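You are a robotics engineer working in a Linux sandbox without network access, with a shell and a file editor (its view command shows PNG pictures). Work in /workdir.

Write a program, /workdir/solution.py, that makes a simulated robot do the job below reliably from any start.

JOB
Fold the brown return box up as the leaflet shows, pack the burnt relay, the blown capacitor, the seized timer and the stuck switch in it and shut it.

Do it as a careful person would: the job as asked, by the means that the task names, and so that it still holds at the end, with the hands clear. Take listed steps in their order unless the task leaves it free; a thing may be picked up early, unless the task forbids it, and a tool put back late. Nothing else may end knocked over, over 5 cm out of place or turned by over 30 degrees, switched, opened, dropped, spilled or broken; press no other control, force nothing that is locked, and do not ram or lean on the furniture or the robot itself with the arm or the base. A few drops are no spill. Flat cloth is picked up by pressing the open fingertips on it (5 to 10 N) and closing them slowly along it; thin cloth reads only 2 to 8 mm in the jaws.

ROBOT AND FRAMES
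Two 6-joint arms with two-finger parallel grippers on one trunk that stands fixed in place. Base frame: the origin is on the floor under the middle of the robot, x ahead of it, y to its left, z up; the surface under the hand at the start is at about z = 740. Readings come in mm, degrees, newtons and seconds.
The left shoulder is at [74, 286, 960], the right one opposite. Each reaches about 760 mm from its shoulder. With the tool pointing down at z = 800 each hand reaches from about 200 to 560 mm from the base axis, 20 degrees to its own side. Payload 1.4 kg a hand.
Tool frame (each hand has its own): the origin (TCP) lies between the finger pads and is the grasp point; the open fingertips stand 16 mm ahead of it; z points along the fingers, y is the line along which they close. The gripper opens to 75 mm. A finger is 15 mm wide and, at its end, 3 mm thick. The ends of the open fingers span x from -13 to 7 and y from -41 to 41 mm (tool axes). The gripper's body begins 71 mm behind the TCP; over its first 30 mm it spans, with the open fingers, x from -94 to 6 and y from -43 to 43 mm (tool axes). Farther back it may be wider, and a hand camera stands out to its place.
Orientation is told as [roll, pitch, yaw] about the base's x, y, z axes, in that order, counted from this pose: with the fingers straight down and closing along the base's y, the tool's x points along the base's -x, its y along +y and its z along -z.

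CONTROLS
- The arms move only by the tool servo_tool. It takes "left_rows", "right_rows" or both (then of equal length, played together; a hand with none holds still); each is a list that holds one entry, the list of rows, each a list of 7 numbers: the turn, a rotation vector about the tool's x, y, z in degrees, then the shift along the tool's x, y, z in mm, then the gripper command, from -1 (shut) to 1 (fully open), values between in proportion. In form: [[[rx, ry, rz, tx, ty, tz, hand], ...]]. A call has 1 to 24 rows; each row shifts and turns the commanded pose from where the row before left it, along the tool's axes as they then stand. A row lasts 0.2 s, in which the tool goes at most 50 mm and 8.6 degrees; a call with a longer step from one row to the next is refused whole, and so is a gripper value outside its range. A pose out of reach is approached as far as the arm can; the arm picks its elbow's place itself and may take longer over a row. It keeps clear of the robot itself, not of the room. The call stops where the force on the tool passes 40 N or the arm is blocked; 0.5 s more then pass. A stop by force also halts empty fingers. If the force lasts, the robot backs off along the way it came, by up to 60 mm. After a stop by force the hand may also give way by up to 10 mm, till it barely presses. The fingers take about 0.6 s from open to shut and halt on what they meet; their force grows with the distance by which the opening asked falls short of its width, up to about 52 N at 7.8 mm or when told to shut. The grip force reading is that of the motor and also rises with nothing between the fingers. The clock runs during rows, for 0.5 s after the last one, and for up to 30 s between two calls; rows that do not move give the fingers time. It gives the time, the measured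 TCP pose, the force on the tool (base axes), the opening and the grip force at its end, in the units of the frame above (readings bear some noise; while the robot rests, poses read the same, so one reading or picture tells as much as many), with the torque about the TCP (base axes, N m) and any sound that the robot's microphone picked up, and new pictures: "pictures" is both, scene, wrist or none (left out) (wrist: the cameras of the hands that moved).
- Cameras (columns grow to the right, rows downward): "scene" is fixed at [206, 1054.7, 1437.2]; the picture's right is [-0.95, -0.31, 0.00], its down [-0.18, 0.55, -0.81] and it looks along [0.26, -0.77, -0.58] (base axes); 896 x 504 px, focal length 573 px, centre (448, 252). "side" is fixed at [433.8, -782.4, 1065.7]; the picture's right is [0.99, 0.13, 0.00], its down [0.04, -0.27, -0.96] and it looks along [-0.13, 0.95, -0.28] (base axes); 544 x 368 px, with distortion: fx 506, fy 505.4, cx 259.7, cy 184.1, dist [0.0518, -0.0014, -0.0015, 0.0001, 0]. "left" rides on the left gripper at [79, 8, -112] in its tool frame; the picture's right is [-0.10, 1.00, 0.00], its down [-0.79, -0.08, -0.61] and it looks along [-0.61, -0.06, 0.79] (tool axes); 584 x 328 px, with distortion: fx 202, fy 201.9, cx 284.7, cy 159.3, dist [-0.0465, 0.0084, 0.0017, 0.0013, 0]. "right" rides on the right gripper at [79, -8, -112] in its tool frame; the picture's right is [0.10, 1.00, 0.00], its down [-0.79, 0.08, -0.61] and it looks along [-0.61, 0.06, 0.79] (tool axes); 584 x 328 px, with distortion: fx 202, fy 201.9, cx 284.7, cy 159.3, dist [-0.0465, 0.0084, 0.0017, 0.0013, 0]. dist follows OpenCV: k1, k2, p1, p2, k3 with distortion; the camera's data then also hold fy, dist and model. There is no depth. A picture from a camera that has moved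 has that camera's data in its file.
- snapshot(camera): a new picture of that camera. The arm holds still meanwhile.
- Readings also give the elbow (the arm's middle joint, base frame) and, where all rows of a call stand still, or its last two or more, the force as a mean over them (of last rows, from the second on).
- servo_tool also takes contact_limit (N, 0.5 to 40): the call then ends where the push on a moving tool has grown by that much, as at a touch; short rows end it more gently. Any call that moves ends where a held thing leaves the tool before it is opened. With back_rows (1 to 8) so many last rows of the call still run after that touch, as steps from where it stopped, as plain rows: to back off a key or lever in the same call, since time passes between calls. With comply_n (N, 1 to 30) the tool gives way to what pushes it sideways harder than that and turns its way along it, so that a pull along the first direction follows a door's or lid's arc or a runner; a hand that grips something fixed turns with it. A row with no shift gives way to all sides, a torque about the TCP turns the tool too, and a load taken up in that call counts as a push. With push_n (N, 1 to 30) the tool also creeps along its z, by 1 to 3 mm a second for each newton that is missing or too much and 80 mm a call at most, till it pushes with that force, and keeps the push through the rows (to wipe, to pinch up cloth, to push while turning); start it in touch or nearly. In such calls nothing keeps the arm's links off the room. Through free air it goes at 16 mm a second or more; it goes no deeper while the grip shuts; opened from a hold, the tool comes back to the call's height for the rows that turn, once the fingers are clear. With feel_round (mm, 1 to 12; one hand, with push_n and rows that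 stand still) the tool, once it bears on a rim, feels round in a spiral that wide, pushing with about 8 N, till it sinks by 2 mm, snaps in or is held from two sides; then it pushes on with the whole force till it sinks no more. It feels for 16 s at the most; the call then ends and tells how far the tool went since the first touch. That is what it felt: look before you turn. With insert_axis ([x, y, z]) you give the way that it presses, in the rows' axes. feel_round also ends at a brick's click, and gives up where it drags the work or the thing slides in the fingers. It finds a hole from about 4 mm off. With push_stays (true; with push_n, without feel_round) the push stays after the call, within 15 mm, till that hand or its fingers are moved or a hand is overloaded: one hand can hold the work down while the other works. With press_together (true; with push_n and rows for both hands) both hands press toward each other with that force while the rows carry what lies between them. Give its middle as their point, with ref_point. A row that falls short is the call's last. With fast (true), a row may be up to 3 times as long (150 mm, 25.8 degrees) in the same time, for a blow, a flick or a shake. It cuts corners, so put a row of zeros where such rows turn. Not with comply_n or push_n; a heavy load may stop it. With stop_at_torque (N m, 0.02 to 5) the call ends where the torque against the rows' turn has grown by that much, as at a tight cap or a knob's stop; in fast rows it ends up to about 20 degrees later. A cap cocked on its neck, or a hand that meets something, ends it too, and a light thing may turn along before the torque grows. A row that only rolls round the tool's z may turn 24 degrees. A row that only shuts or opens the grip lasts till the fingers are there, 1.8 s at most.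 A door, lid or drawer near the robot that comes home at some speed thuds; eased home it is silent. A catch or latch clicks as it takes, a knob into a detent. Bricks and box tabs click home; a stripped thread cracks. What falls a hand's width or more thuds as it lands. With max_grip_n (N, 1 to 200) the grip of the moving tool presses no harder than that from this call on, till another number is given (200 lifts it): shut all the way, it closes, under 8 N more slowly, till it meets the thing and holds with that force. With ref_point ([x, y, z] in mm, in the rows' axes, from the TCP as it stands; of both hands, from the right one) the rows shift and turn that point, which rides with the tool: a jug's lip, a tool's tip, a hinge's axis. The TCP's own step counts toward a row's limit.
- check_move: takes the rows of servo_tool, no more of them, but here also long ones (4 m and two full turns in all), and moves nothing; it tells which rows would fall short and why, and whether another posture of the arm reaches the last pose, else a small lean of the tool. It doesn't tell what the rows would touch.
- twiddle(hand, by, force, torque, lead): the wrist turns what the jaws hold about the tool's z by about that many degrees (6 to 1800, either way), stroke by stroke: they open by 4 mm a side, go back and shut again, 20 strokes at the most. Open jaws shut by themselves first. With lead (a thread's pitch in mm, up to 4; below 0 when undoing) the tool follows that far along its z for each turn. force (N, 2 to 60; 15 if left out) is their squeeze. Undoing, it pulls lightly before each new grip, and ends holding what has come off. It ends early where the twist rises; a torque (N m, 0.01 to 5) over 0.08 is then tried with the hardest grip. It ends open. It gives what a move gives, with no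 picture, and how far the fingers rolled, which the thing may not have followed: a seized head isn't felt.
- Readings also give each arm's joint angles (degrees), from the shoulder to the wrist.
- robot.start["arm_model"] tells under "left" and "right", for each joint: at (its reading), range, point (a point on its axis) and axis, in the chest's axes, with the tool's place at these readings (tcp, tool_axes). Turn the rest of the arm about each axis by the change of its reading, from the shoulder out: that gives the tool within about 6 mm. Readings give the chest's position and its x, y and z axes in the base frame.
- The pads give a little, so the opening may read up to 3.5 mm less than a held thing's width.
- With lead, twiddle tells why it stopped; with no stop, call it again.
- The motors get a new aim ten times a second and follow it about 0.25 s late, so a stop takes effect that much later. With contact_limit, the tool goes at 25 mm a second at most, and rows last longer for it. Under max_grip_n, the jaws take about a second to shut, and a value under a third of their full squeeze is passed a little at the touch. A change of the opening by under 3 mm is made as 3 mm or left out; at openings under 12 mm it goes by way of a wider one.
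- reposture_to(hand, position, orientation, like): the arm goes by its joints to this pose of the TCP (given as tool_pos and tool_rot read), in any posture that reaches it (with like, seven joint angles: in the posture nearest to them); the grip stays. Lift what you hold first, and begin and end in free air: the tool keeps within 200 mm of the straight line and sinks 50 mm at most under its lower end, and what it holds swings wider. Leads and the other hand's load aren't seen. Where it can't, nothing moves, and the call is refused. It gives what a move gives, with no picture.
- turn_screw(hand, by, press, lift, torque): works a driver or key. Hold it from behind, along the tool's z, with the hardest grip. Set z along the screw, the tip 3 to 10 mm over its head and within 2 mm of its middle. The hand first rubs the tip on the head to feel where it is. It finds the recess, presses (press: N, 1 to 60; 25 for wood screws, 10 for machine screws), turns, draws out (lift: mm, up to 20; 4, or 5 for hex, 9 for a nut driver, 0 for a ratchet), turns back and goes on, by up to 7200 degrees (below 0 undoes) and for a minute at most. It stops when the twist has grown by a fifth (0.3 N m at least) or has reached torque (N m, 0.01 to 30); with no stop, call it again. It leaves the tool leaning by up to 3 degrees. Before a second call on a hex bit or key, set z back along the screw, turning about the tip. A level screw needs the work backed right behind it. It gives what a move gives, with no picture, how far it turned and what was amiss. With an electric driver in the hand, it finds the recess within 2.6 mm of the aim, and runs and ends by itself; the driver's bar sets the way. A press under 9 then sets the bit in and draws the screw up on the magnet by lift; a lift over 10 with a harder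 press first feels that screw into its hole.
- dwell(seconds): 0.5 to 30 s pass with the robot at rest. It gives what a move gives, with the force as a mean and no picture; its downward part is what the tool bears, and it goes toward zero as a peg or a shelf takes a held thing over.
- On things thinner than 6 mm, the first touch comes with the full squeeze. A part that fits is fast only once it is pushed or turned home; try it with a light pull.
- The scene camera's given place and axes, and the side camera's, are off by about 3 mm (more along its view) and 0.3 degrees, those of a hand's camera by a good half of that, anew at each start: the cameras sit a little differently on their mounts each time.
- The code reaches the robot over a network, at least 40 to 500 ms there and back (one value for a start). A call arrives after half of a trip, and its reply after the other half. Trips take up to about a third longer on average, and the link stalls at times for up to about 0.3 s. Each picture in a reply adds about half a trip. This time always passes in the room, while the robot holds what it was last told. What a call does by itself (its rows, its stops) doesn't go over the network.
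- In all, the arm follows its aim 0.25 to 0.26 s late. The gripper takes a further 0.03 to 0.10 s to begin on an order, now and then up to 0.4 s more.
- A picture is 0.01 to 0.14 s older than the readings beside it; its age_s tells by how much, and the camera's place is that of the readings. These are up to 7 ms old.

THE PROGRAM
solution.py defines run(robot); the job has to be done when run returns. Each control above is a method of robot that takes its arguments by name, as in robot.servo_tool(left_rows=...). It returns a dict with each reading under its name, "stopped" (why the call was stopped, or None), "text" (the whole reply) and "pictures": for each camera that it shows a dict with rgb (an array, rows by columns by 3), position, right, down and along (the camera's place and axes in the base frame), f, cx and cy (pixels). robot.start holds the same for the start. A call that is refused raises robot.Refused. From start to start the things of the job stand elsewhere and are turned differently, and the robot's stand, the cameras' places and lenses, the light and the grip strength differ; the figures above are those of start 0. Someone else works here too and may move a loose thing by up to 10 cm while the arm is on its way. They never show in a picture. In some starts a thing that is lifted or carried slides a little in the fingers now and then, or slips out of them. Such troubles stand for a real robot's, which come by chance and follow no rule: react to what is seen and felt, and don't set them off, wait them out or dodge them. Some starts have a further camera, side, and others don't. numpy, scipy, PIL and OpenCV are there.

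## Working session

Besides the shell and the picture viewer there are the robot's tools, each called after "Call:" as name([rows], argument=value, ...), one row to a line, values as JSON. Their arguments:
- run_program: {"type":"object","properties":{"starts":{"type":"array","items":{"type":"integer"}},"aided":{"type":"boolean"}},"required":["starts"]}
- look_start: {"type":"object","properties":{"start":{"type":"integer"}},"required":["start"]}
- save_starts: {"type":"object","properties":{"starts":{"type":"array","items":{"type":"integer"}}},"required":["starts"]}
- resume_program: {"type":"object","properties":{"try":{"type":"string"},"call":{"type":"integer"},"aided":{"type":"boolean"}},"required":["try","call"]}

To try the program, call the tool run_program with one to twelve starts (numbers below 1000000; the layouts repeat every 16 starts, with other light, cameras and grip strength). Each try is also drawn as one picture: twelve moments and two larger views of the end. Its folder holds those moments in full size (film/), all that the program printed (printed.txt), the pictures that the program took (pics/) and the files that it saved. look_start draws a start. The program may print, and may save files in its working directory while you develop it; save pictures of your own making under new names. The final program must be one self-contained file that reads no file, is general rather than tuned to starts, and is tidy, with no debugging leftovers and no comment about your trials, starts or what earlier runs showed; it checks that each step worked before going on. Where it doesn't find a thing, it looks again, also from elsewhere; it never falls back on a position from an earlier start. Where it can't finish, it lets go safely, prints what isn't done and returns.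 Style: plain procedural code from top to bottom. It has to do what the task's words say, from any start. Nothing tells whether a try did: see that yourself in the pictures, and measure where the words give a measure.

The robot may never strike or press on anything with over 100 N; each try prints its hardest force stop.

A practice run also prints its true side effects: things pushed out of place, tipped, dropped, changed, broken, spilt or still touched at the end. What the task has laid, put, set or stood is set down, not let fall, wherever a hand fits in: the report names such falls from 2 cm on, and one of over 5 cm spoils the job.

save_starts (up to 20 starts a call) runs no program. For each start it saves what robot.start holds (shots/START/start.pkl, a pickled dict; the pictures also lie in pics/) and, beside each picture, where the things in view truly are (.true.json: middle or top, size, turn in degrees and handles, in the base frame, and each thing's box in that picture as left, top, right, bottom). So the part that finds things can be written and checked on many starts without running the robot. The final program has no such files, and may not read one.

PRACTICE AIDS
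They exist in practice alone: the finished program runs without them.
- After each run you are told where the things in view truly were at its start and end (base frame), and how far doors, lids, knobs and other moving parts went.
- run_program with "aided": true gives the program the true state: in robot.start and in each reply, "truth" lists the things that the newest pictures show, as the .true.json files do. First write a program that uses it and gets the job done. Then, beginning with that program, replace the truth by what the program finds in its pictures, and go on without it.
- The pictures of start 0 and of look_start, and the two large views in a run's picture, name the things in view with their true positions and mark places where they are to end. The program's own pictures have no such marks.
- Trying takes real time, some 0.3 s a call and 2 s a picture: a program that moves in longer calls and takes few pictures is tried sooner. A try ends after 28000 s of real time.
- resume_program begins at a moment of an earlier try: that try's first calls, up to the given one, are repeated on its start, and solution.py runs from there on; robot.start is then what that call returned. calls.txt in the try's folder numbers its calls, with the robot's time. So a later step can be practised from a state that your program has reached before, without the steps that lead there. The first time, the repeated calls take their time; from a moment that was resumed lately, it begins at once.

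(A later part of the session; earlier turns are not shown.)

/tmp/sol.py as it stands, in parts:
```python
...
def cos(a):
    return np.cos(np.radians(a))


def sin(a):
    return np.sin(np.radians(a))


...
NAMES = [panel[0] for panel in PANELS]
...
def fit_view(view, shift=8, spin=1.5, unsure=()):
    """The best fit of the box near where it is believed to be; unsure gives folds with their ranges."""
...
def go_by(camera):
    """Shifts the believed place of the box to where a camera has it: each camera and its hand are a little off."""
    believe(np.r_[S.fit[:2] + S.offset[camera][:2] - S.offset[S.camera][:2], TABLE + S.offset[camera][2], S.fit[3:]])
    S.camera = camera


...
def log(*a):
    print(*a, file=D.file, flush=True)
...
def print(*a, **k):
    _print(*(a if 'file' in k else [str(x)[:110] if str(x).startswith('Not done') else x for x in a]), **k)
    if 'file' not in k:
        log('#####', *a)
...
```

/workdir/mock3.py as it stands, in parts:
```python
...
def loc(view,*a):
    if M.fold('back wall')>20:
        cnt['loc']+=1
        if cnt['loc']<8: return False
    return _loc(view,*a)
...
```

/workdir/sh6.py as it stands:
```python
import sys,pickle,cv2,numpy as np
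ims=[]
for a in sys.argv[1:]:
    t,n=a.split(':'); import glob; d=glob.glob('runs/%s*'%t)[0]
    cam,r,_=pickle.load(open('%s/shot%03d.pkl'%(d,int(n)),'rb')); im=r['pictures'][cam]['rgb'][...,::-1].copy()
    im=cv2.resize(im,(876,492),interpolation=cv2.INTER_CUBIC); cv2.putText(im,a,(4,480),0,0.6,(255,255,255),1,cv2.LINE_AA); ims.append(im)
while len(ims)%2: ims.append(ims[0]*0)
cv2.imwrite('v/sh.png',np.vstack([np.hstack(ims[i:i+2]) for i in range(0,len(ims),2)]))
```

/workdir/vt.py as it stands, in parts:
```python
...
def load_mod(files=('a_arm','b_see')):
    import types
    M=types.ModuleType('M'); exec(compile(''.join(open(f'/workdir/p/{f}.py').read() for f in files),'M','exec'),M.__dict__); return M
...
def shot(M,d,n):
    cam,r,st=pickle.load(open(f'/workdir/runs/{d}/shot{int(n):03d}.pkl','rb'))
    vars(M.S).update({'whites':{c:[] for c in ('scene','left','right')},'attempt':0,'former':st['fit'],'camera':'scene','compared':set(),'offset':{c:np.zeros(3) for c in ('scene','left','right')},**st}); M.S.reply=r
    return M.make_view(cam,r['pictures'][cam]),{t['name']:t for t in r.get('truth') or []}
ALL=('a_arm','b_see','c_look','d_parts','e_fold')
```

```bash
cd /workdir && sed -n '/^464 /,/^492 /p' runs/075_start253/log.txt | grep -v "FIT" | sed -e 's/FW=90 WT=90 IW=90//; s/[LR][FB]e=[0-9]* //g; s/[LR][SW]=[0-9]* //g; s/\(WT\|IW\|FW\)=[0-9]* //g' | cut -c1-210; python3 sh6.py 075_start253:475 075_start253:481 075_start253:512 075_start253:541 075_start226:$(grep "flap_is_folded>" runs/075_start226/log.txt | head -1 | cut -d' ' -f1) 075_start253:612
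```

```text
464 3190/953 press_back>move_both r6 L(-5,266,46) e(-5,2,1) F(-0,0,1) o75 R(-11,-96,20) e(-2,-3,-0) F(1,-1,-0) o0 FL=53 box(387,-177,741,86 t0)
465 3211/958 press_back>move_both r18 L(-7,50,77) e(5,11,-10) F(0,2,1) o75 R(-13,-90,23) e(-1,-10,-5) F(0,-3,-1) o0 BW=91 LID=48 box(387,-176,741,85 t0)
466 3220/960 press_back>move_both r4 L(-8,35,65) e(7,10,-7) F(-1,7,4) o75 R(-13,-90,23) e(-1,-10,-5) F(2,-2,-1) o0 BW=90 FL=53 LID=72 box(387,-176,741,85 t0)
467 3230/962 press_back>move_both r6 L(-7,37,64) e(7,-8,12) F(0,-0,1) o75 R(-11,-144,41) e(-2,-1,0) F(-1,-0,0) o0 BW=90 LID=72 FL=53 box(387,-176,741,85 t0)
468 3237/963 tip_lid>move_both r3 L(-7,37,64) e(7,-8,12) F(-0,-0,2) o75 R(-29,-142,69) e(1,-2,-1) F(1,-2,-1) o75 BW=90 LID=72 FL=53 box(387,-176,741,85 t0)
469     tip_lid>look right TRUE BW=90 LID=73 FL=53 box(387,-176,741,85 t0)
470 3250/966 tip_lid>move_both r3 L(0,54,72) e(4,-6,9) F(-1,1,1) o75 R(-30,-141,71) e(0,-1,1) F(0,0,1) o75 BW=88 LID=70 FL=53 box(386,-176,741,85 t0)
471     tip_lid>look right TRUE BW=88 LID=70 FL=53 box(386,-176,741,85 t0)
472 3269/970 tip_lid>move_both r3 L(-0,57,69) e(3,-5,8) F(-0,-0,2) o75 R(-30,-141,69) e(0,-1,-1) F(1,0,0) o75 BW=87 LID=69 FL=53 box(386,-176,741,85 t0)
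473     tip_lid>look right TRUE BW=87 LID=69 FL=53 box(386,-176,741,85 t0)
474 3283/973 tip_lid>move_both r3 L(-2,60,68) e(0,-4,7) F(2,-0,1) o75 R(-30,-141,69) e(0,-1,-1) F(0,-1,-0) o75 BW=85 LID=68 FL=53 box(386,-176,741,85 t0)
475     tip_lid>look right TRUE BW=85 LID=68 FL=53 box(386,-176,741,85 t0)
476 3297/977 shut_lid>fold_flap_in r8 R(2,-97,68) e(0,-4,0) F(-0,-0,1) o60 
477 3302/978 fold_flap_in>move_both r3 L(-1,60,67) e(1,-2,4) F(0,2,3) o75 R(-1,-90,61) e(-0,-3,1) F(0,-1,-0) o60 BW=85 FL=54 LID=68 box(386,-176,741,85 t0)
478 3309/980 fold_flap_in>move_both r3 L(-3,59,68) e(1,-0,1) F(-0,2,1) o75 R(-3,-82,57) e(-1,-3,-0) F(-2,1,2) o60 BW=86 FL=54 LID=67 box(386,-176,741,85 t0)
479 3316/981 fold_flap_in>move_both r3 L(-4,56,70) e(4,7,-7) F(-0,3,1) o75 R(-5,-75,58) e(2,-7,-0) F(-1,-4,1) o60 BW=86 FL=54 LID=64 box(386,-177,741,86 t0)
480 3323/982 fold_flap_in>move_both r3 L(-4,55,72) e(12,22,-24) F(-1,9,2) o75 R(-5,-73,58) e(11,-17,-4) F(-1,-9,2) o60 BW=90 FL=54 LID=58 box(386,-177,741,86 t0)
481     flap_is_folded>flap_is_folded right TRUE BW=90 FL=54 LID=58 box(386,-177,741,86 t0)
482 3335/985 fold_flap_in>move_both r5 L(-3,59,67) e(-1,-5,6) F(-1,-1,2) o75 R(0,-124,67) e(-2,-0,1) F(0,-1,-0) o60 BW=89 LID=61 FL=53 box(384,-179,741,85 t0)
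483 3341/987 shut_lid>stand_back_again r5 R(-2,-142,69) e(-2,-2,-1) F(-2,1,1) o29 
484 3349/989 press_back>move_both r6 L(-3,58,64) e(-1,-3,4) F(-0,-0,2) o75 R(-0,-86,26) e(-3,-3,-3) F(1,-2,-1) o0 BW=90 FL=53 LID=66 box(384,-179,741,85 t0)
485 3363/992 press_back>move_both r10 L(-4,49,73) e(1,14,-21) F(-0,3,-1) o75 R(1,-85,27) e(1,-14,-9) F(-1,-4,-1) o0 BW=90 LID=61 FL=53 box(385,-180,742,86 t0)
486 3371/993 press_back>move_both r4 L(-4,39,65) e(9,14,-8) F(-0,5,4) o75 R(1,-85,27) e(2,-15,-9) F(-1,-2,-2) o0 FL=54 BW=90 LID=77 box(385,-180,741,86 t0)
487 3381/995 press_back>move_both r6 L(-4,39,63) e(8,-5,11) F(1,1,2) o75 R(2,-135,50) e(-1,-1,1) F(-1,1,-0) o0 BW=90 FL=52 LID=79 box(385,-180,741,86 t0)
488 3389/997 tip_lid>move_both r3 L(-8,52,63) e(4,-3,7) F(-0,1,2) o75 R(-30,-144,69) e(0,-4,-1) F(2,-2,-1) o75 BW=85 LID=73 FL=52 box(385,-182,741,86 t0)
489     tip_lid>look right TRUE BW=85 LID=73 FL=52 box(385,-182,741,86 t0)
490 3412/1001 tip_lid>move_both r3 L(-11,64,65) e(1,-1,5) F(-1,1,0) o75 R(-31,-141,69) e(-1,-1,-1) F(-1,0,1) o75 BW=84 LID=70 FL=52 box(385,-182,741,86 t0)
491     tip_lid>look right TRUE BW=84 LID=70 FL=52 box(385,-182,741,86 t0)
492 3442/1008 shut_lid>curl_flap r10 R(-1,-127,60) e(-1,-4,0) F(0,1,-0) o6 
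```

View /workdir/v/sh.png

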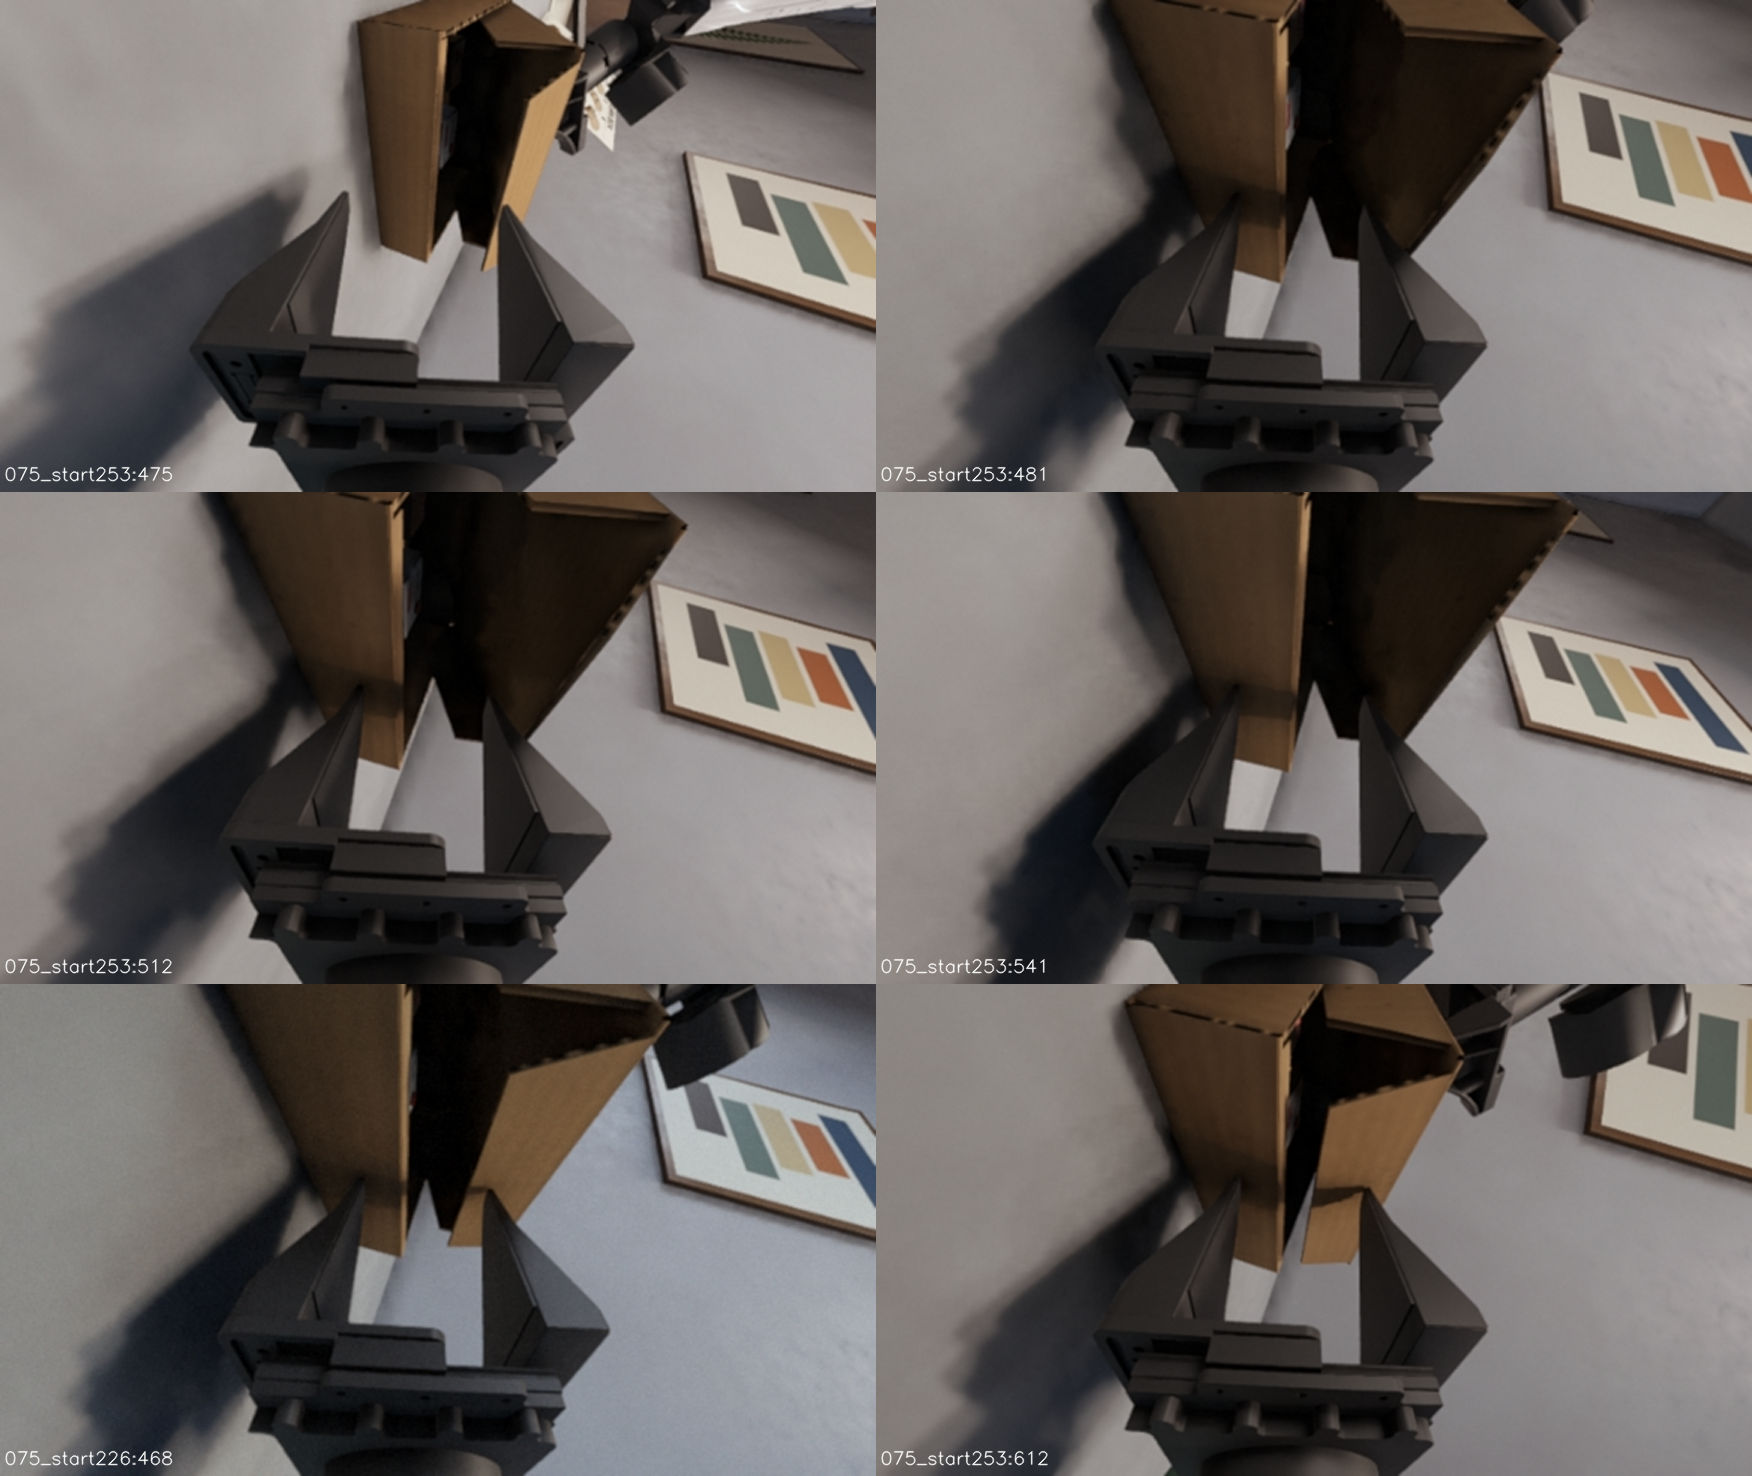

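```bash
cd /workdir && sed -n '1,/===== 2 /p' runs/075_start249/log.txt | grep "PARTS\|####\|SPOTS\|>grip\|draw_into\|!!" | sed -e 's/| TRUE.*//' | cut -c1-130 | tail -n +56 | head -40; echo; sed -n '1,/===== 2 /p' runs/075_start231/log.txt | grep "PARTS\|####\|SPOTS\|>grip\|draw_into_reach r\|!!\|PUSH" | sed -e 's/| TRUE.*swi/| swi/' | cut -c1-150 | awk 'NR<46 || NR%6==0'
```

```text
        PARTS cap(200,116,81) 
        PARTS par(246,140,80) 
        PARTS rel(199,120,85) 
        PARTS par(253,133,82) 
        PARTS cap(200,115,80) 
        PARTS par(246,137,80) 
        PARTS cap(199,116,79) 
        PARTS par(246,142,-11) 
        PARTS rel(199,121,80) 
        PARTS par(253,133,80) 
        PARTS cap(200,115,82) 
        PARTS par(253,126,79) 
##### Trouble when trying to clear the table: only 3 of the parts were found.
        PARTS cap(200,116,80) 
        PARTS par(256,134,-11) 
        PARTS cap(199,115,80) 
        PARTS par(255,134,-12) 
        PARTS rel(199,120,85) 
        PARTS par(255,148,-4) 
        PARTS cap(199,116,81) 
        PARTS rel(219,110,273) 
169 1176/398 take_part>grip r1 R(215,-102,6) e(-4,-2,9) F(3,-1,1) o41 
        PARTS rel(435,-167,94) 
        PARTS cap(439,-169,97) 
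179 1241/420 take_part>grip r1 R(462,161,4) e(-4,1,9) F(-1,0,1) o32 

##### fault flap
        SPOTS (257,-6) (185,106) (342,-131) (495,-12) | swi(182,100,750,-120,0)
        PARTS tim(265,4,170) swi(187,116,52) | swi(182,100,750,-120,0)
        PARTS tim(262,2,172) | swi(182,100,750,-120,0)
7 68/16 take_part>grip r1 R(-112,-224,3) e(-4,2,9) F(-2,-4,9) o54 
        PARTS rel(333,-133,178) | swi(182,100,750,-120,0)
        PARTS rel(339,-132,172) | swi(182,100,750,-120,0)
18 164/39 take_part>grip r1 R(-19,-348,1) e(4,6,7) F(-2,-1,6) o32 
        PARTS cap(487,4,23) | swi(182,100,750,-120,0)
        PARTS cap(488,2,23) | swi(182,100,750,-120,0)
29 236/60 take_part>grip r1 R(118,-208,2) e(3,4,8) F(1,1,2) o34 
        PARTS swi(176,113,59) | swi(182,100,750,-120,0)
        PARTS swi(182,87,54) | swi(182,100,750,-120,0)
        PARTS swi(182,86,55) | swi(182,100,750,-120,0)
42 333/90 take_part>draw_into_reach r9 L(-191,-146,18) e(-6,1,11) F(-1,-0,4) o0 
43 342/93 take_part>draw_into_reach r12 L(-117,-246,5) e(2,1,0) F(-2,1,1) o0 
44 345/94 take_part>draw_into_reach r4 L(-117,-245,61) e(0,2,-4) F(-0,-0,-1) o0 
        PARTS | swi(184,96,750,-120,0)
        PARTS swi(181,110,54) | swi(184,96,750,-120,0)
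        PARTS swi(185,81,59) | swi(184,96,750,-120,0)
        PARTS swi(185,81,58) | swi(184,96,750,-120,0)
56 415/119 take_part>draw_into_reach r8 L(-191,-151,20) e(-4,-0,9) F(0,-0,4) o0 
57 424/122 take_part>draw_into_reach r12 L(-145,-265,10) e(1,2,1) F(-2,3,1) o0 
58 426/124 take_part>draw_into_reach r4 L(-145,-263,65) e(-0,2,-5) F(-2,0,-1) o0 
        PARTS | swi(189,85,750,-118,0)
        PARTS swi(185,98,56) | swi(189,85,750,-118,0)
        PARTS swi(190,70,62) | swi(189,85,750,-118,0)
        PARTS swi(189,70,57) | swi(189,85,750,-118,0)
70 488/149 take_part>draw_into_reach r8 L(-183,-162,20) e(-4,-0,9) F(-2,0,4) o0 
71 498/152 take_part>draw_into_reach r12 L(-110,-263,8) e(2,1,1) F(-4,3,1) o0 
72 501/153 take_part>draw_into_reach r4 L(-112,-261,64) e(-2,2,-4) F(-2,2,0) o0 
        PARTS | swi(191,83,750,-118,0)
        PARTS swi(187,96,58) | swi(191,83,750,-118,0)
        PARTS swi(191,68,57) | swi(191,83,750,-118,0)
        PARTS swi(190,68,237) | swi(191,83,750,-118,0)
83 563/178 take_part>draw_into_reach r8 L(-183,-164,20) e(-4,-0,9) F(0,0,5) o0 
84 572/180 take_part>draw_into_reach r12 L(-108,-263,8) e(2,2,1) F(-2,3,1) o0 
85 577/182 take_part>draw_into_reach r4 L(-109,-261,64) e(-0,2,-4) F(-1,0,-1) o0 
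        PARTS | swi(191,81,750,-118,0)
        PARTS swi(189,89,59) | swi(191,81,750,-118,0)
        PARTS swi(191,66,62) | swi(191,81,750,-118,0)
        PARTS swi(191,66,57) | swi(191,81,750,-118,0)
96 645/207 take_part>draw_into_reach r8 L(-182,-165,20) e(-4,0,10) F(-1,1,4) o0 
97 655/210 take_part>draw_into_reach r12 L(-108,-265,7) e(1,2,0) F(-1,2,1) o0 
98 659/211 take_part>draw_into_reach r4 L(-109,-264,63) e(-1,2,-4) F(1,-1,-1) o0 
        PARTS swi(191,65,58) | swi(190,80,750,-117,0)
        PARTS swi(191,84,59) | swi(193,77,750,-117,0)
        PARTS | swi(193,75,750,-117,0)
137 872/297 take_part>draw_into_reach r4 L(-109,-271,64) e(-1,3,-4) F(2,-2,-1) o0 
149 942/324 take_part>draw_into_reach r12 L(-106,-275,7) e(1,3,1) F(-4,3,2) o0 
161 1020/350 take_part>draw_into_reach r8 L(-177,-177,19) e(-3,1,9) F(0,1,6) o0 
        PARTS swi(196,52,58) | swi(197,67,750,-116,0)
184 1150/400 take_part>grip r1 R(-181,-159,4) e(-3,2,7) F(-1,-1,4) o52 
195 1213/424 take_part>draw_into_reach r4 L(-77,-259,60) e(-2,2,-5) F(-2,2,-1) o0 
        PARTS swi(201,48,57) | swi(202,64,750,-117,0)
220 1369/482 take_part>grip r1 R(-175,-163,2) e(-0,0,7) F(-0,-1,5) o52 
        PUSH [   0.   205.     0.     0.   -14.6 -139.2    0.   140. ] -> [341.   48.9  84.2] cpu 1.2
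        PUSH [140.  -55.   -1.    0.  -65.   26.3  -6.9  80. ] -> [403.8 -16.    5.7] cpu 0.0
```

```bash
cd /workdir && cat vt.py | head -40; cat > t59.py <<'EOF'
import re,glob,sys,numpy as np
from vt import *
M=load_mod(ALL); S=M.S
def touch(bw,lid,fl,r=28):
    a=bw; v=81.5+48.9*M.cos(a); z=48.9*M.sin(a); a+=lid; v+=153.3*M.cos(a); z+=153.3*M.sin(a); a+=fl
    return np.array([v+r*M.cos(a), z+r*M.sin(a)])
part=int(sys.argv[1])
for d in sorted(glob.glob('runs/075*'))[part::2]:
    L=open(d+'/log.txt').read()
    for m in list(re.finditer(r'^(\d+) +tip_lid>look right TRUE (.*)',L,re.M))[:11]:
        T={k:float(v) for k,v in re.findall(r'(\w+)=(-?\d+)',m[2])}
        if not all(k in T for k in ('BW','LID','FL')): continue
        out=[]
        for mode in 'abc':
            view=shot(M,d.split('/')[-1],int(m[1]))
            M.go_by('right')
            uns=[('lid',38,84),('flap',0,76)]+([('back wall',80,92)] if mode=='c' else [])
            if mode!='b': fit=M.fit_view(view,8,1.5,uns)
            f=lambda n: fit[M.FOLDS+M.NAMES.index(n)]
            bw=90 if mode=='a' else f('back wall')
            e=touch(bw,f('lid'),f('flap'))-touch(T['BW'],T['LID'],T['FL'])
            out.append('%s %3.0f %3.0f %3.0f e(%3.0f,%3.0f) z%.0f rx%3.0f'%(mode,bw,f('lid'),f('flap'),*e,fit[2]-740,fit[3]))
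        print(d[-3:],m[1],'T %2.0f %2.0f %2.0f'%(T['BW'],T['LID'],T['FL']),' | '.join(out),flush=True)
EOF
(timeout 280 python3 t59.py 0 > o0.txt 2>&1 &); timeout 280 python3 t59.py 1 > o1.txt 2>&1; sleep 3; cat o0.txt o1.txt
```

```text
import numpy as np, cv2, pickle, time
def load_mod(files=('a_arm','b_see')):
    import types
    M=types.ModuleType('M'); exec(compile(''.join(open(f'/workdir/p/{f}.py').read() for f in files),'M','exec'),M.__dict__); return M
def draw(M,view,fit,scale=2,txt=''):
    im=cv2.resize(cv2.cvtColor(view.rgb,cv2.COLOR_RGB2BGR),None,fx=scale,fy=scale,interpolation=cv2.INTER_CUBIC)
    m=cv2.resize(view.free,None,fx=scale,fy=scale)<0.5; im[m,1]=np.minimum(255,im[m,1].astype(int)+25)
    e=M.visible_edges(view,fit)
    if len(e.rim):
        s=M.edge_strength(view,e,1).max(1)
        for p,r,k in zip(M.project(view,e.points),e.rim,s):
            c=((0,255,0) if r else (255,255,0)) if k>0.3 else ((0,0,255) if r else (255,0,255))
            cv2.circle(im,tuple(np.round((p+0.5)*scale-0.5).astype(int)),1,c,-1)
    cv2.putText(im,txt,(4,im.shape[0]-8),cv2.FONT_HERSHEY_SIMPLEX,0.45,(255,255,255),1,cv2.LINE_AA)
    return im
np.set_printoptions(precision=1,suppress=True,linewidth=200)
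def shot(M,d,n):
    cam,r,st=pickle.load(open(f'/workdir/runs/{d}/shot{int(n):03d}.pkl','rb'))
    vars(M.S).update({'whites':{c:[] for c in ('scene','left','right')},'attempt':0,'former':st['fit'],'camera':'scene','compared':set(),'offset':{c:np.zeros(3) for c in ('scene','left','right')},**st}); M.S.reply=r
    return M.make_view(cam,r['pictures'][cam]),{t['name']:t for t in r.get('truth') or []}
ALL=('a_arm','b_see','c_look','d_parts','e_fold')
Traceback (most recent call last):
  File "/workdir/t59.py", line 18, in <module>
    if mode!='b': fit=M.fit_view(view,8,1.5,uns)
                      ~~~~~~~~~~^^^^^^^^^^^^^^^^
  File "M", line 646, in fit_view
AttributeError: 'tuple' object has no attribute 'camera'
Traceback (most recent call last):
  File "/workdir/t59.py", line 18, in <module>
    if mode!='b': fit=M.fit_view(view,8,1.5,uns)
                      ~~~~~~~~~~^^^^^^^^^^^^^^^^
  File "M", line 646, in fit_view
AttributeError: 'tuple' object has no attribute 'camera'
```

```bash
cd /workdir && sed -n '/===== 17 /,$p' runs/075_start227/log.txt | grep "FIT \|#####\|INJECT\|TRUE\|!!\|tuck_flap>\|press_rim>move_both" | grep -v "stand_back>look left" | sed -e 's/FW=90 WT=90 IW=90//; s/[LR][FB]e=[0-9]* //g; s/[LR]S=[0-9]* //g; s/\(WT\|IW\|FW\)=[0-9]* //g; s/ F([-0-9,]*)//g; s/\[8, 1.5.*//' | cut -c1-175 | head -64; python3 sh6.py 075_start249:47 075_start249:49 075_start231:41 075_start231:55
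```

```text
484     stand_back>look right TRUE FL=46 LW=93 box(390,-166,741,82 t0)
        FIT  BW=34 LID=-13 FL=54 LW=92 RW=94 box(389,-160,743,85) err(2,5,-3) off(5,0,-1) good 0.91 of 75 
        FIT  BW=34 LID=-13 FL=54 LW=92 RW=94 box(393,-159,741,84) err(-4,-4,-2) off(6,3,1) good 0.86 of 28  cpu 0.1
491     tip_lid>look right TRUE BW=90 LID=68 FL=46 LW=93 box(389,-161,741,83 t0)
        FIT  BW=90 LID=68 FL=47 LW=92 RW=94 box(393,-159,744,84) err(4,3,-2) off(6,1,-1) good 0.84 of 56 
504     tip_lid>look right TRUE BW=90 LID=70 FL=56 LW=93 box(388,-164,741,84 t0)
        FIT  BW=90 LID=70 FL=58 LW=92 RW=94 box(394,-163,745,84) err(3,4,-1) off(6,1,-1) good 0.87 of 51 
506     tip_lid>look right TRUE BW=90 LID=68 FL=56 LW=93 box(388,-164,741,84 t0)
        FIT  BW=90 LID=70 FL=56 LW=92 RW=94 box(393,-166,742,84) err(5,3,-1) off(6,1,-1) good 0.77 of 39 
508     tip_lid>look right TRUE BW=89 LID=66 FL=56 LW=93 box(388,-164,741,84 t0)
        FIT  BW=90 LID=66 FL=58 LW=92 RW=94 box(394,-165,745,84) err(4,3,-1) off(6,1,-1) good 0.79 of 43 
514     flap_is_folded>flap_is_folded right TRUE FL=67 BW=88 LID=70 box(390,-162,742,86 t0)
        FIT FLAP True
515 3404/985 tuck_flap>move_both r3 L(-25,54,53) e(11,35,-32) o75 R(-3,-72,57) e(16,-15,1) o48 FL=71 BW=86 LID=78 box(390,-161,742,86 t0)
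516 3411/986 tuck_flap>move_both r3 L(-25,51,51) e(10,38,-35) o75 R(-4,-72,53) e(17,-18,-0) o36 FL=69 BW=86 LID=82 box(390,-160,742,86 t0)
517 3417/988 tuck_flap>move_both r3 L(-24,52,49) e(10,46,-37) o75 R(-2,-74,44) e(21,-24,-7) o28 FL=53 BW=87 LID=86 box(392,-156,742,87 t1)
518 3427/989 tuck_flap>move_both r4 L(-23,51,47) e(9,8,5) o75 R(-2,-79,40) e(4,-8,-4) o27 FL=48 BW=88 LID=86 box(392,-156,741,87 t0)
519 3438/991 tuck_flap>move_both r8 L(-23,46,46) e(15,-7,21) o75 R(-6,-112,104) e(-5,-0,-2) o27 BW=90 LID=86 FL=33 LW=92 box(391,-160,741,86 t0)
522 3462/998 press_rim>move_both r7 L(-25,91,109) e(-1,1,-8) o75 R(1,-64,51) e(3,5,17) o24 FL=14 LID=88 BW=90 RW=88 box(391,-160,741,86 t0)
527     lid_is_shut>lid_is_shut right TRUE FL=38 RW=88 box(390,-160,741,86 t0)
        FIT SHUT False  BW=56 LID=41 FL=39 LW=92 RW=94 box(405,-152,742,87) err(3,4,-0) off(6,1,-1) good 0.96 of 75
##### Trouble when trying to shut the lid: the lid does not stay shut.
530     run>find_again right TRUE FL=38 LW=92 LID=51 box(390,-160,741,86 t0)
533     lid_is_shut>lid_is_shut right TRUE LW=92 FL=38 box(390,-160,741,86 t0)
        FIT SHUT False  BW=55 LID=43 FL=38 LW=92 RW=94 box(400,-153,742,88) err(3,4,-2) off(6,1,-1) good 0.94 of 78
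535     stand_back>look right TRUE RW=88 box(390,-160,741,86 t0)
        FIT  BW=56 LID=44 FL=42 LW=92 RW=94 box(393,-156,742,87) err(2,4,-1) off(6,1,-1) good 0.87 of 78 
        FIT  BW=56 LID=44 FL=42 LW=92 RW=94 box(393,-157,741,87) err(-3,-5,-3) off(6,1,1) good 0.99 of 49  cpu 0.1
542     tip_lid>look right TRUE BW=88 LID=80 FL=38 LW=92 box(390,-153,741,86 t0)
        FIT  BW=90 LID=78 FL=39 LW=92 RW=94 box(396,-151,744,86) err(3,3,-2) off(8,5,-1) good 0.83 of 51 
544     tip_lid>look right TRUE BW=86 LID=76 FL=38 LW=92 box(390,-153,741,87 t0)
        FIT  BW=90 LID=73 FL=38 LW=92 RW=94 box(397,-151,745,86) err(3,4,-1) off(8,5,-1) good 0.80 of 44 
546     tip_lid>look right TRUE BW=85 LID=71 FL=38 LW=92 box(390,-153,741,87 t0)
        FIT  BW=90 LID=68 FL=39 LW=92 RW=94 box(397,-152,745,86) err(3,4,-0) off(8,5,-1) good 0.78 of 43 
559     tip_lid>look right TRUE BW=85 LID=73 FL=55 LW=91 box(389,-157,741,89 t0)
        FIT  BW=90 LID=72 FL=56 LW=92 RW=94 box(401,-158,742,87) err(5,3,1) off(8,5,-1) good 0.81 of 33 
561     tip_lid>look right TRUE BW=84 LID=68 FL=55 LW=91 box(389,-157,741,89 t0)
        FIT  BW=90 LID=62 FL=56 LW=92 RW=94 box(401,-154,743,86) err(2,2,-0) off(8,5,-1) good 0.80 of 39 
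567     flap_is_folded>flap_is_folded right TRUE BW=85 FL=68 LID=71 box(393,-153,742,92 t0)
        FIT FLAP True
568 3875/1109 tuck_flap>move_both r3 L(-42,58,48) e(6,27,-29) o75 R(1,-72,58) e(15,-17,-1) o41 FL=83 BW=86 LID=78 box(392,-151,744,93 t1)
569 3884/1110 tuck_flap>move_both r3 L(-42,56,48) e(5,31,-31) o75 R(3,-71,62) e(19,-19,5) o31 FL=81 BW=86 LID=79 box(392,-150,741,93 t0)
570 3896/1112 tuck_flap>move_both r3 L(-41,55,50) e(6,36,-31) o75 R(6,-68,66) e(24,-21,11) o21 FL=81 BW=86 LID=79 box(396,-147,741,95 t0)
571 3907/1114 tuck_flap>move_both r4 L(-36,50,49) e(8,1,9) o75 R(9,-73,66) e(7,-8,1) o21 FL=59 BW=86 LID=82 LW=91 box(398,-152,741,96 t0)
572 3917/1116 tuck_flap>move_both r8 L(-36,47,43) e(15,-12,22) o75 R(3,-106,123) e(-4,0,-2) o21 BW=90 LID=85 LW=91 FL=43 box(397,-151,741,96 t0)
575 3946/1123 press_rim>move_both r7 L(-38,92,101) e(-1,2,-7) o75 R(2,-64,52) e(3,4,19) o24 FL=10 LID=89 BW=89 LW=91 box(397,-151,741,96 t0)
579     lid_is_shut>lid_is_shut right TRUE LW=91 FL=34 box(397,-152,741,96 t0)
        FIT SHUT False  BW=54 LID=44 FL=37 LW=92 RW=94 box(417,-146,742,94) err(3,3,1) off(8,5,-1) good 0.94 of 74
##### Trouble when trying to shut the lid: the lid does not stay shut.
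582     run>find_again right TRUE FL=34 LW=91 LID=52 box(397,-152,741,96 t0)
585     lid_is_shut>lid_is_shut right TRUE LW=91 FL=34 box(397,-152,741,96 t0)
        FIT SHUT False  BW=55 LID=43 FL=36 LW=92 RW=94 box(411,-144,743,96) err(3,3,-0) off(8,5,-1) good 0.94 of 75
587     stand_back>look right TRUE RW=88 box(397,-152,741,96 t0)
        FIT  BW=50 LID=51 FL=30 LW=92 RW=94 box(404,-148,743,95) err(2,4,1) off(8,5,-1) good 0.93 of 73 
        FIT  BW=50 LID=51 FL=30 LW=92 RW=94 box(399,-150,741,95) err(-2,-4,-4) off(4,2,1) good 0.95 of 47  cpu 0.1
594     tip_lid>look right TRUE BW=86 LID=80 FL=34 LW=91 box(397,-147,741,96 t0)
        FIT  BW=90 LID=76 FL=35 LW=92 RW=94 box(406,-145,746,95) err(3,4,0) off(9,6,-1) good 0.87 of 58 
596     tip_lid>look right TRUE BW=85 LID=74 FL=34 LW=91 box(397,-147,741,96 t0)
        FIT  BW=90 LID=71 FL=37 LW=92 RW=94 box(407,-145,746,94) err(3,4,1) off(9,6,-1) good 0.77 of 40 
598     tip_lid>look right TRUE BW=84 LID=69 FL=34 LW=91 box(397,-147,741,96 t0)
        FIT  BW=90 LID=67 FL=31 LW=92 RW=94 box(408,-146,746,94) err(3,4,1) off(9,6,-1) good 0.76 of 39 
611     tip_lid>look right TRUE BW=84 LID=70 FL=57 LW=90 box(398,-150,741,98 t0)
        FIT  BW=90 LID=65 FL=65 LW=92 RW=94 box(411,-145,744,93) err(2,2,0) off(9,6,-1) good 0.83 of 43 
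617     flap_is_folded>flap_is_folded right TRUE BW=85 FL=68 LID=74 box(398,-144,741,98 t0)
```

```bash
cd /workdir && sed -i 's/view=shot(M,d.split(.\/.)\[-1\],int(m\[1\]))/view,_=shot(M,d.split("\/")[-1],int(m[1]))/' t59.py && (timeout 280 python3 t59.py 0 > o0.txt 2>&1 &); timeout 280 python3 t59.py 1 > o1.txt 2>&1; sleep 6; cat o0.txt o1.txt
```

```text
227 491 T 90 68 46 a  90  68  47 e( -0, -1) z4 rx  4 | b  90  68  47 e( -0, -1) z4 rx  4 | c  90  68  47 e( -0, -1) z4 rx  3
227 504 T 90 70 56 a  90  70  58 e(  1,  0) z5 rx  3 | b  91  70  58 e( -0, -1) z5 rx  3 | c  91  69  58 e( -0, -1) z5 rx  3
227 506 T 90 68 56 a  90  70  56 e( -1, -6) z2 rx  5 | b  87  70  56 e(  3,  2) z2 rx  5 | c  86  71  56 e(  4,  2) z2 rx  5
227 508 T 89 66 56 a  90  66  58 e( -1, -4) z5 rx  4 | b  88  66  58 e(  2,  2) z5 rx  4 | c  87  67  58 e(  3,  2) z5 rx  4
227 542 T 88 80 38 a  90  78  39 e( -1, -0) z4 rx  3 | b  89  78  39 e( -1,  1) z4 rx  3 | c  89  78  39 e( -0,  1) z4 rx  3
227 544 T 86 76 38 a  90  73  38 e( -4, -4) z5 rx  3 | b  88  73  38 e( -1,  3) z5 rx  3 | c  87  74  38 e(  0,  3) z5 rx  3
227 546 T 85 71 38 a  90  68  39 e( -6, -7) z5 rx  3 | b  87  68  39 e( -1,  1) z5 rx  3 | c  83  73  38 e(  2,  1) z5 rx  3
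227 559 T 85 73 55 a  90  72  56 e( -7,-13) z2 rx  5 | b  85  72  56 e(  1,  1) z2 rx  5 | c  83  75  56 e(  3,  1) z2 rx  5
227 561 T 84 68 55 a  90  62  56 e( -5, -1) z3 rx  2 | b  88  62  56 e( -0,  6) z3 rx  2 | c  86  64  56 e(  1,  5) z3 rx  3
227 594 T 86 80 34 a  90  76  35 e( -3, -0) z6 rx  3 | b  89  76  35 e( -2,  2) z6 rx  3 | c  89  76  35 e( -2,  2) z6 rx  3
227 596 T 85 74 34 a  90  71  37 e( -6, -9) z6 rx  3 | b  87  71  37 e( -1,  1) z6 rx  3 | c  86  73  37 e(  0,  1) z6 rx  3
231 661 T 90 69 49 a  90  69  49 e(  0,  1) z6 rx  2 | b  90  69  49 e(  0,  1) z6 rx  2 | c  90  69  49 e(  0,  1) z6 rx  2
231 674 T 90 73 55 a  90  74  55 e( -1, -3) z3 rx  3 | b  89  74  55 e(  0, -1) z3 rx  3 | c  89  74  55 e(  1, -1) z3 rx  3
231 676 T 86 73 55 a  90  73  55 e( -6,-13) z4 rx  3 | b  85  73  55 e(  1,  2) z4 rx  3 | c  82  76  55 e(  4,  1) z4 rx  3
231 678 T 84 69 55 a  90  65  57 e( -7, -6) z5 rx  2 | b  87  65  57 e( -2,  1) z5 rx  2 | c  82  70  57 e(  4,  1) z4 rx  2
226 462 T 90 61 55 a  90  65  52 e( -4, -9) z4 rx  2 | b  87  65  52 e(  1, -1) z4 rx  2 | c  86  66  53 e(  2, -1) z4 rx  2
226 476 T 90 60 56 a  90  63  55 e( -4, -8) z5 rx  1 | b  88  63  55 e(  0, -2) z5 rx  1 | c  87  64  55 e(  1, -2) z5 rx  1
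226 489 T 90 58 60 a  90  62  57 e( -5, -9) z4 rx  2 | b  87  62  57 e(  2, -0) z4 rx  2 | c  85  63  58 e(  3, -0) z4 rx  2
229 564 T 90 63 58 a  90  69  53 e( -6,-15) z-7 rx -2 | b  86  69  53 e(  0, -4) z-7 rx -2 | c  83  72  54 e(  3, -4) z-7 rx -2
229 566 T 90 60 58 a  90  62  63 e( -1, -8) z-5 rx -7 | b  89  62  63 e(  0, -6) z-5 rx -7 | c  88  63  63 e(  1, -6) z-5 rx -7
238 441 T 90 66 51 a  90  70  51 e( -3,-10) z-5 rx  1 | b  87  70  51 e(  2, -2) z-5 rx  1 | c  86  71  51 e(  3, -2) z-5 rx  1
238 443 T 90 65 51 a  90  67  54 e( -1, -6) z-2 rx -1 | b  88  67  54 e(  2, -1) z-2 rx -1 | c  87  68  54 e(  3, -1) z-2 rx -1
251 450 T 90 63 51 a  90  65  54 e( -1, -7) z-1 rx -3 | b  88  65  54 e(  2, -2) z-1 rx -3 | c  87  66  53 e(  3, -2) z-2 rx -3
251 464 T 90 62 52 a  90  65  53 e( -3, -9) z-1 rx -3 | b  88  65  53 e(  1, -4) z-1 rx -3 | c  87  66  53 e(  2, -4) z-1 rx -2
251 477 T 90 62 60 a  90  65  62 e( -2,-10) z-0 rx -3 | b  88  65  62 e(  1, -5) z-0 rx -3 | c  86  67  62 e(  2, -5) z-1 rx -2
255 470 T 90 69 53 a  90  70  53 e( -1, -3) z-1 rx  1 | b  89  70  53 e(  0, -1) z-1 rx  1 | c  89  70  53 e(  1, -1) z-1 rx  1
255 472 T 90 66 53 a  90  67  54 e( -1, -4) z0 rx  0 | b  88  67  54 e(  2,  1) z0 rx  0 | c  87  68  54 e(  3,  1) z0 rx  1
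255 486 T 90 64 54 a  90  67  55 e( -2, -8) z1 rx  0 | b  88  67  55 e(  2, -1) z1 rx  0 | c  86  68  55 e(  3, -1) z1 rx  0
255 499 T 90 63 58 a  90  66  58 e( -3, -8) z1 rx  0 | b  88  66  58 e(  1, -2) z1 rx  0 | c  87  67  58 e(  2, -2) z1 rx  0
```

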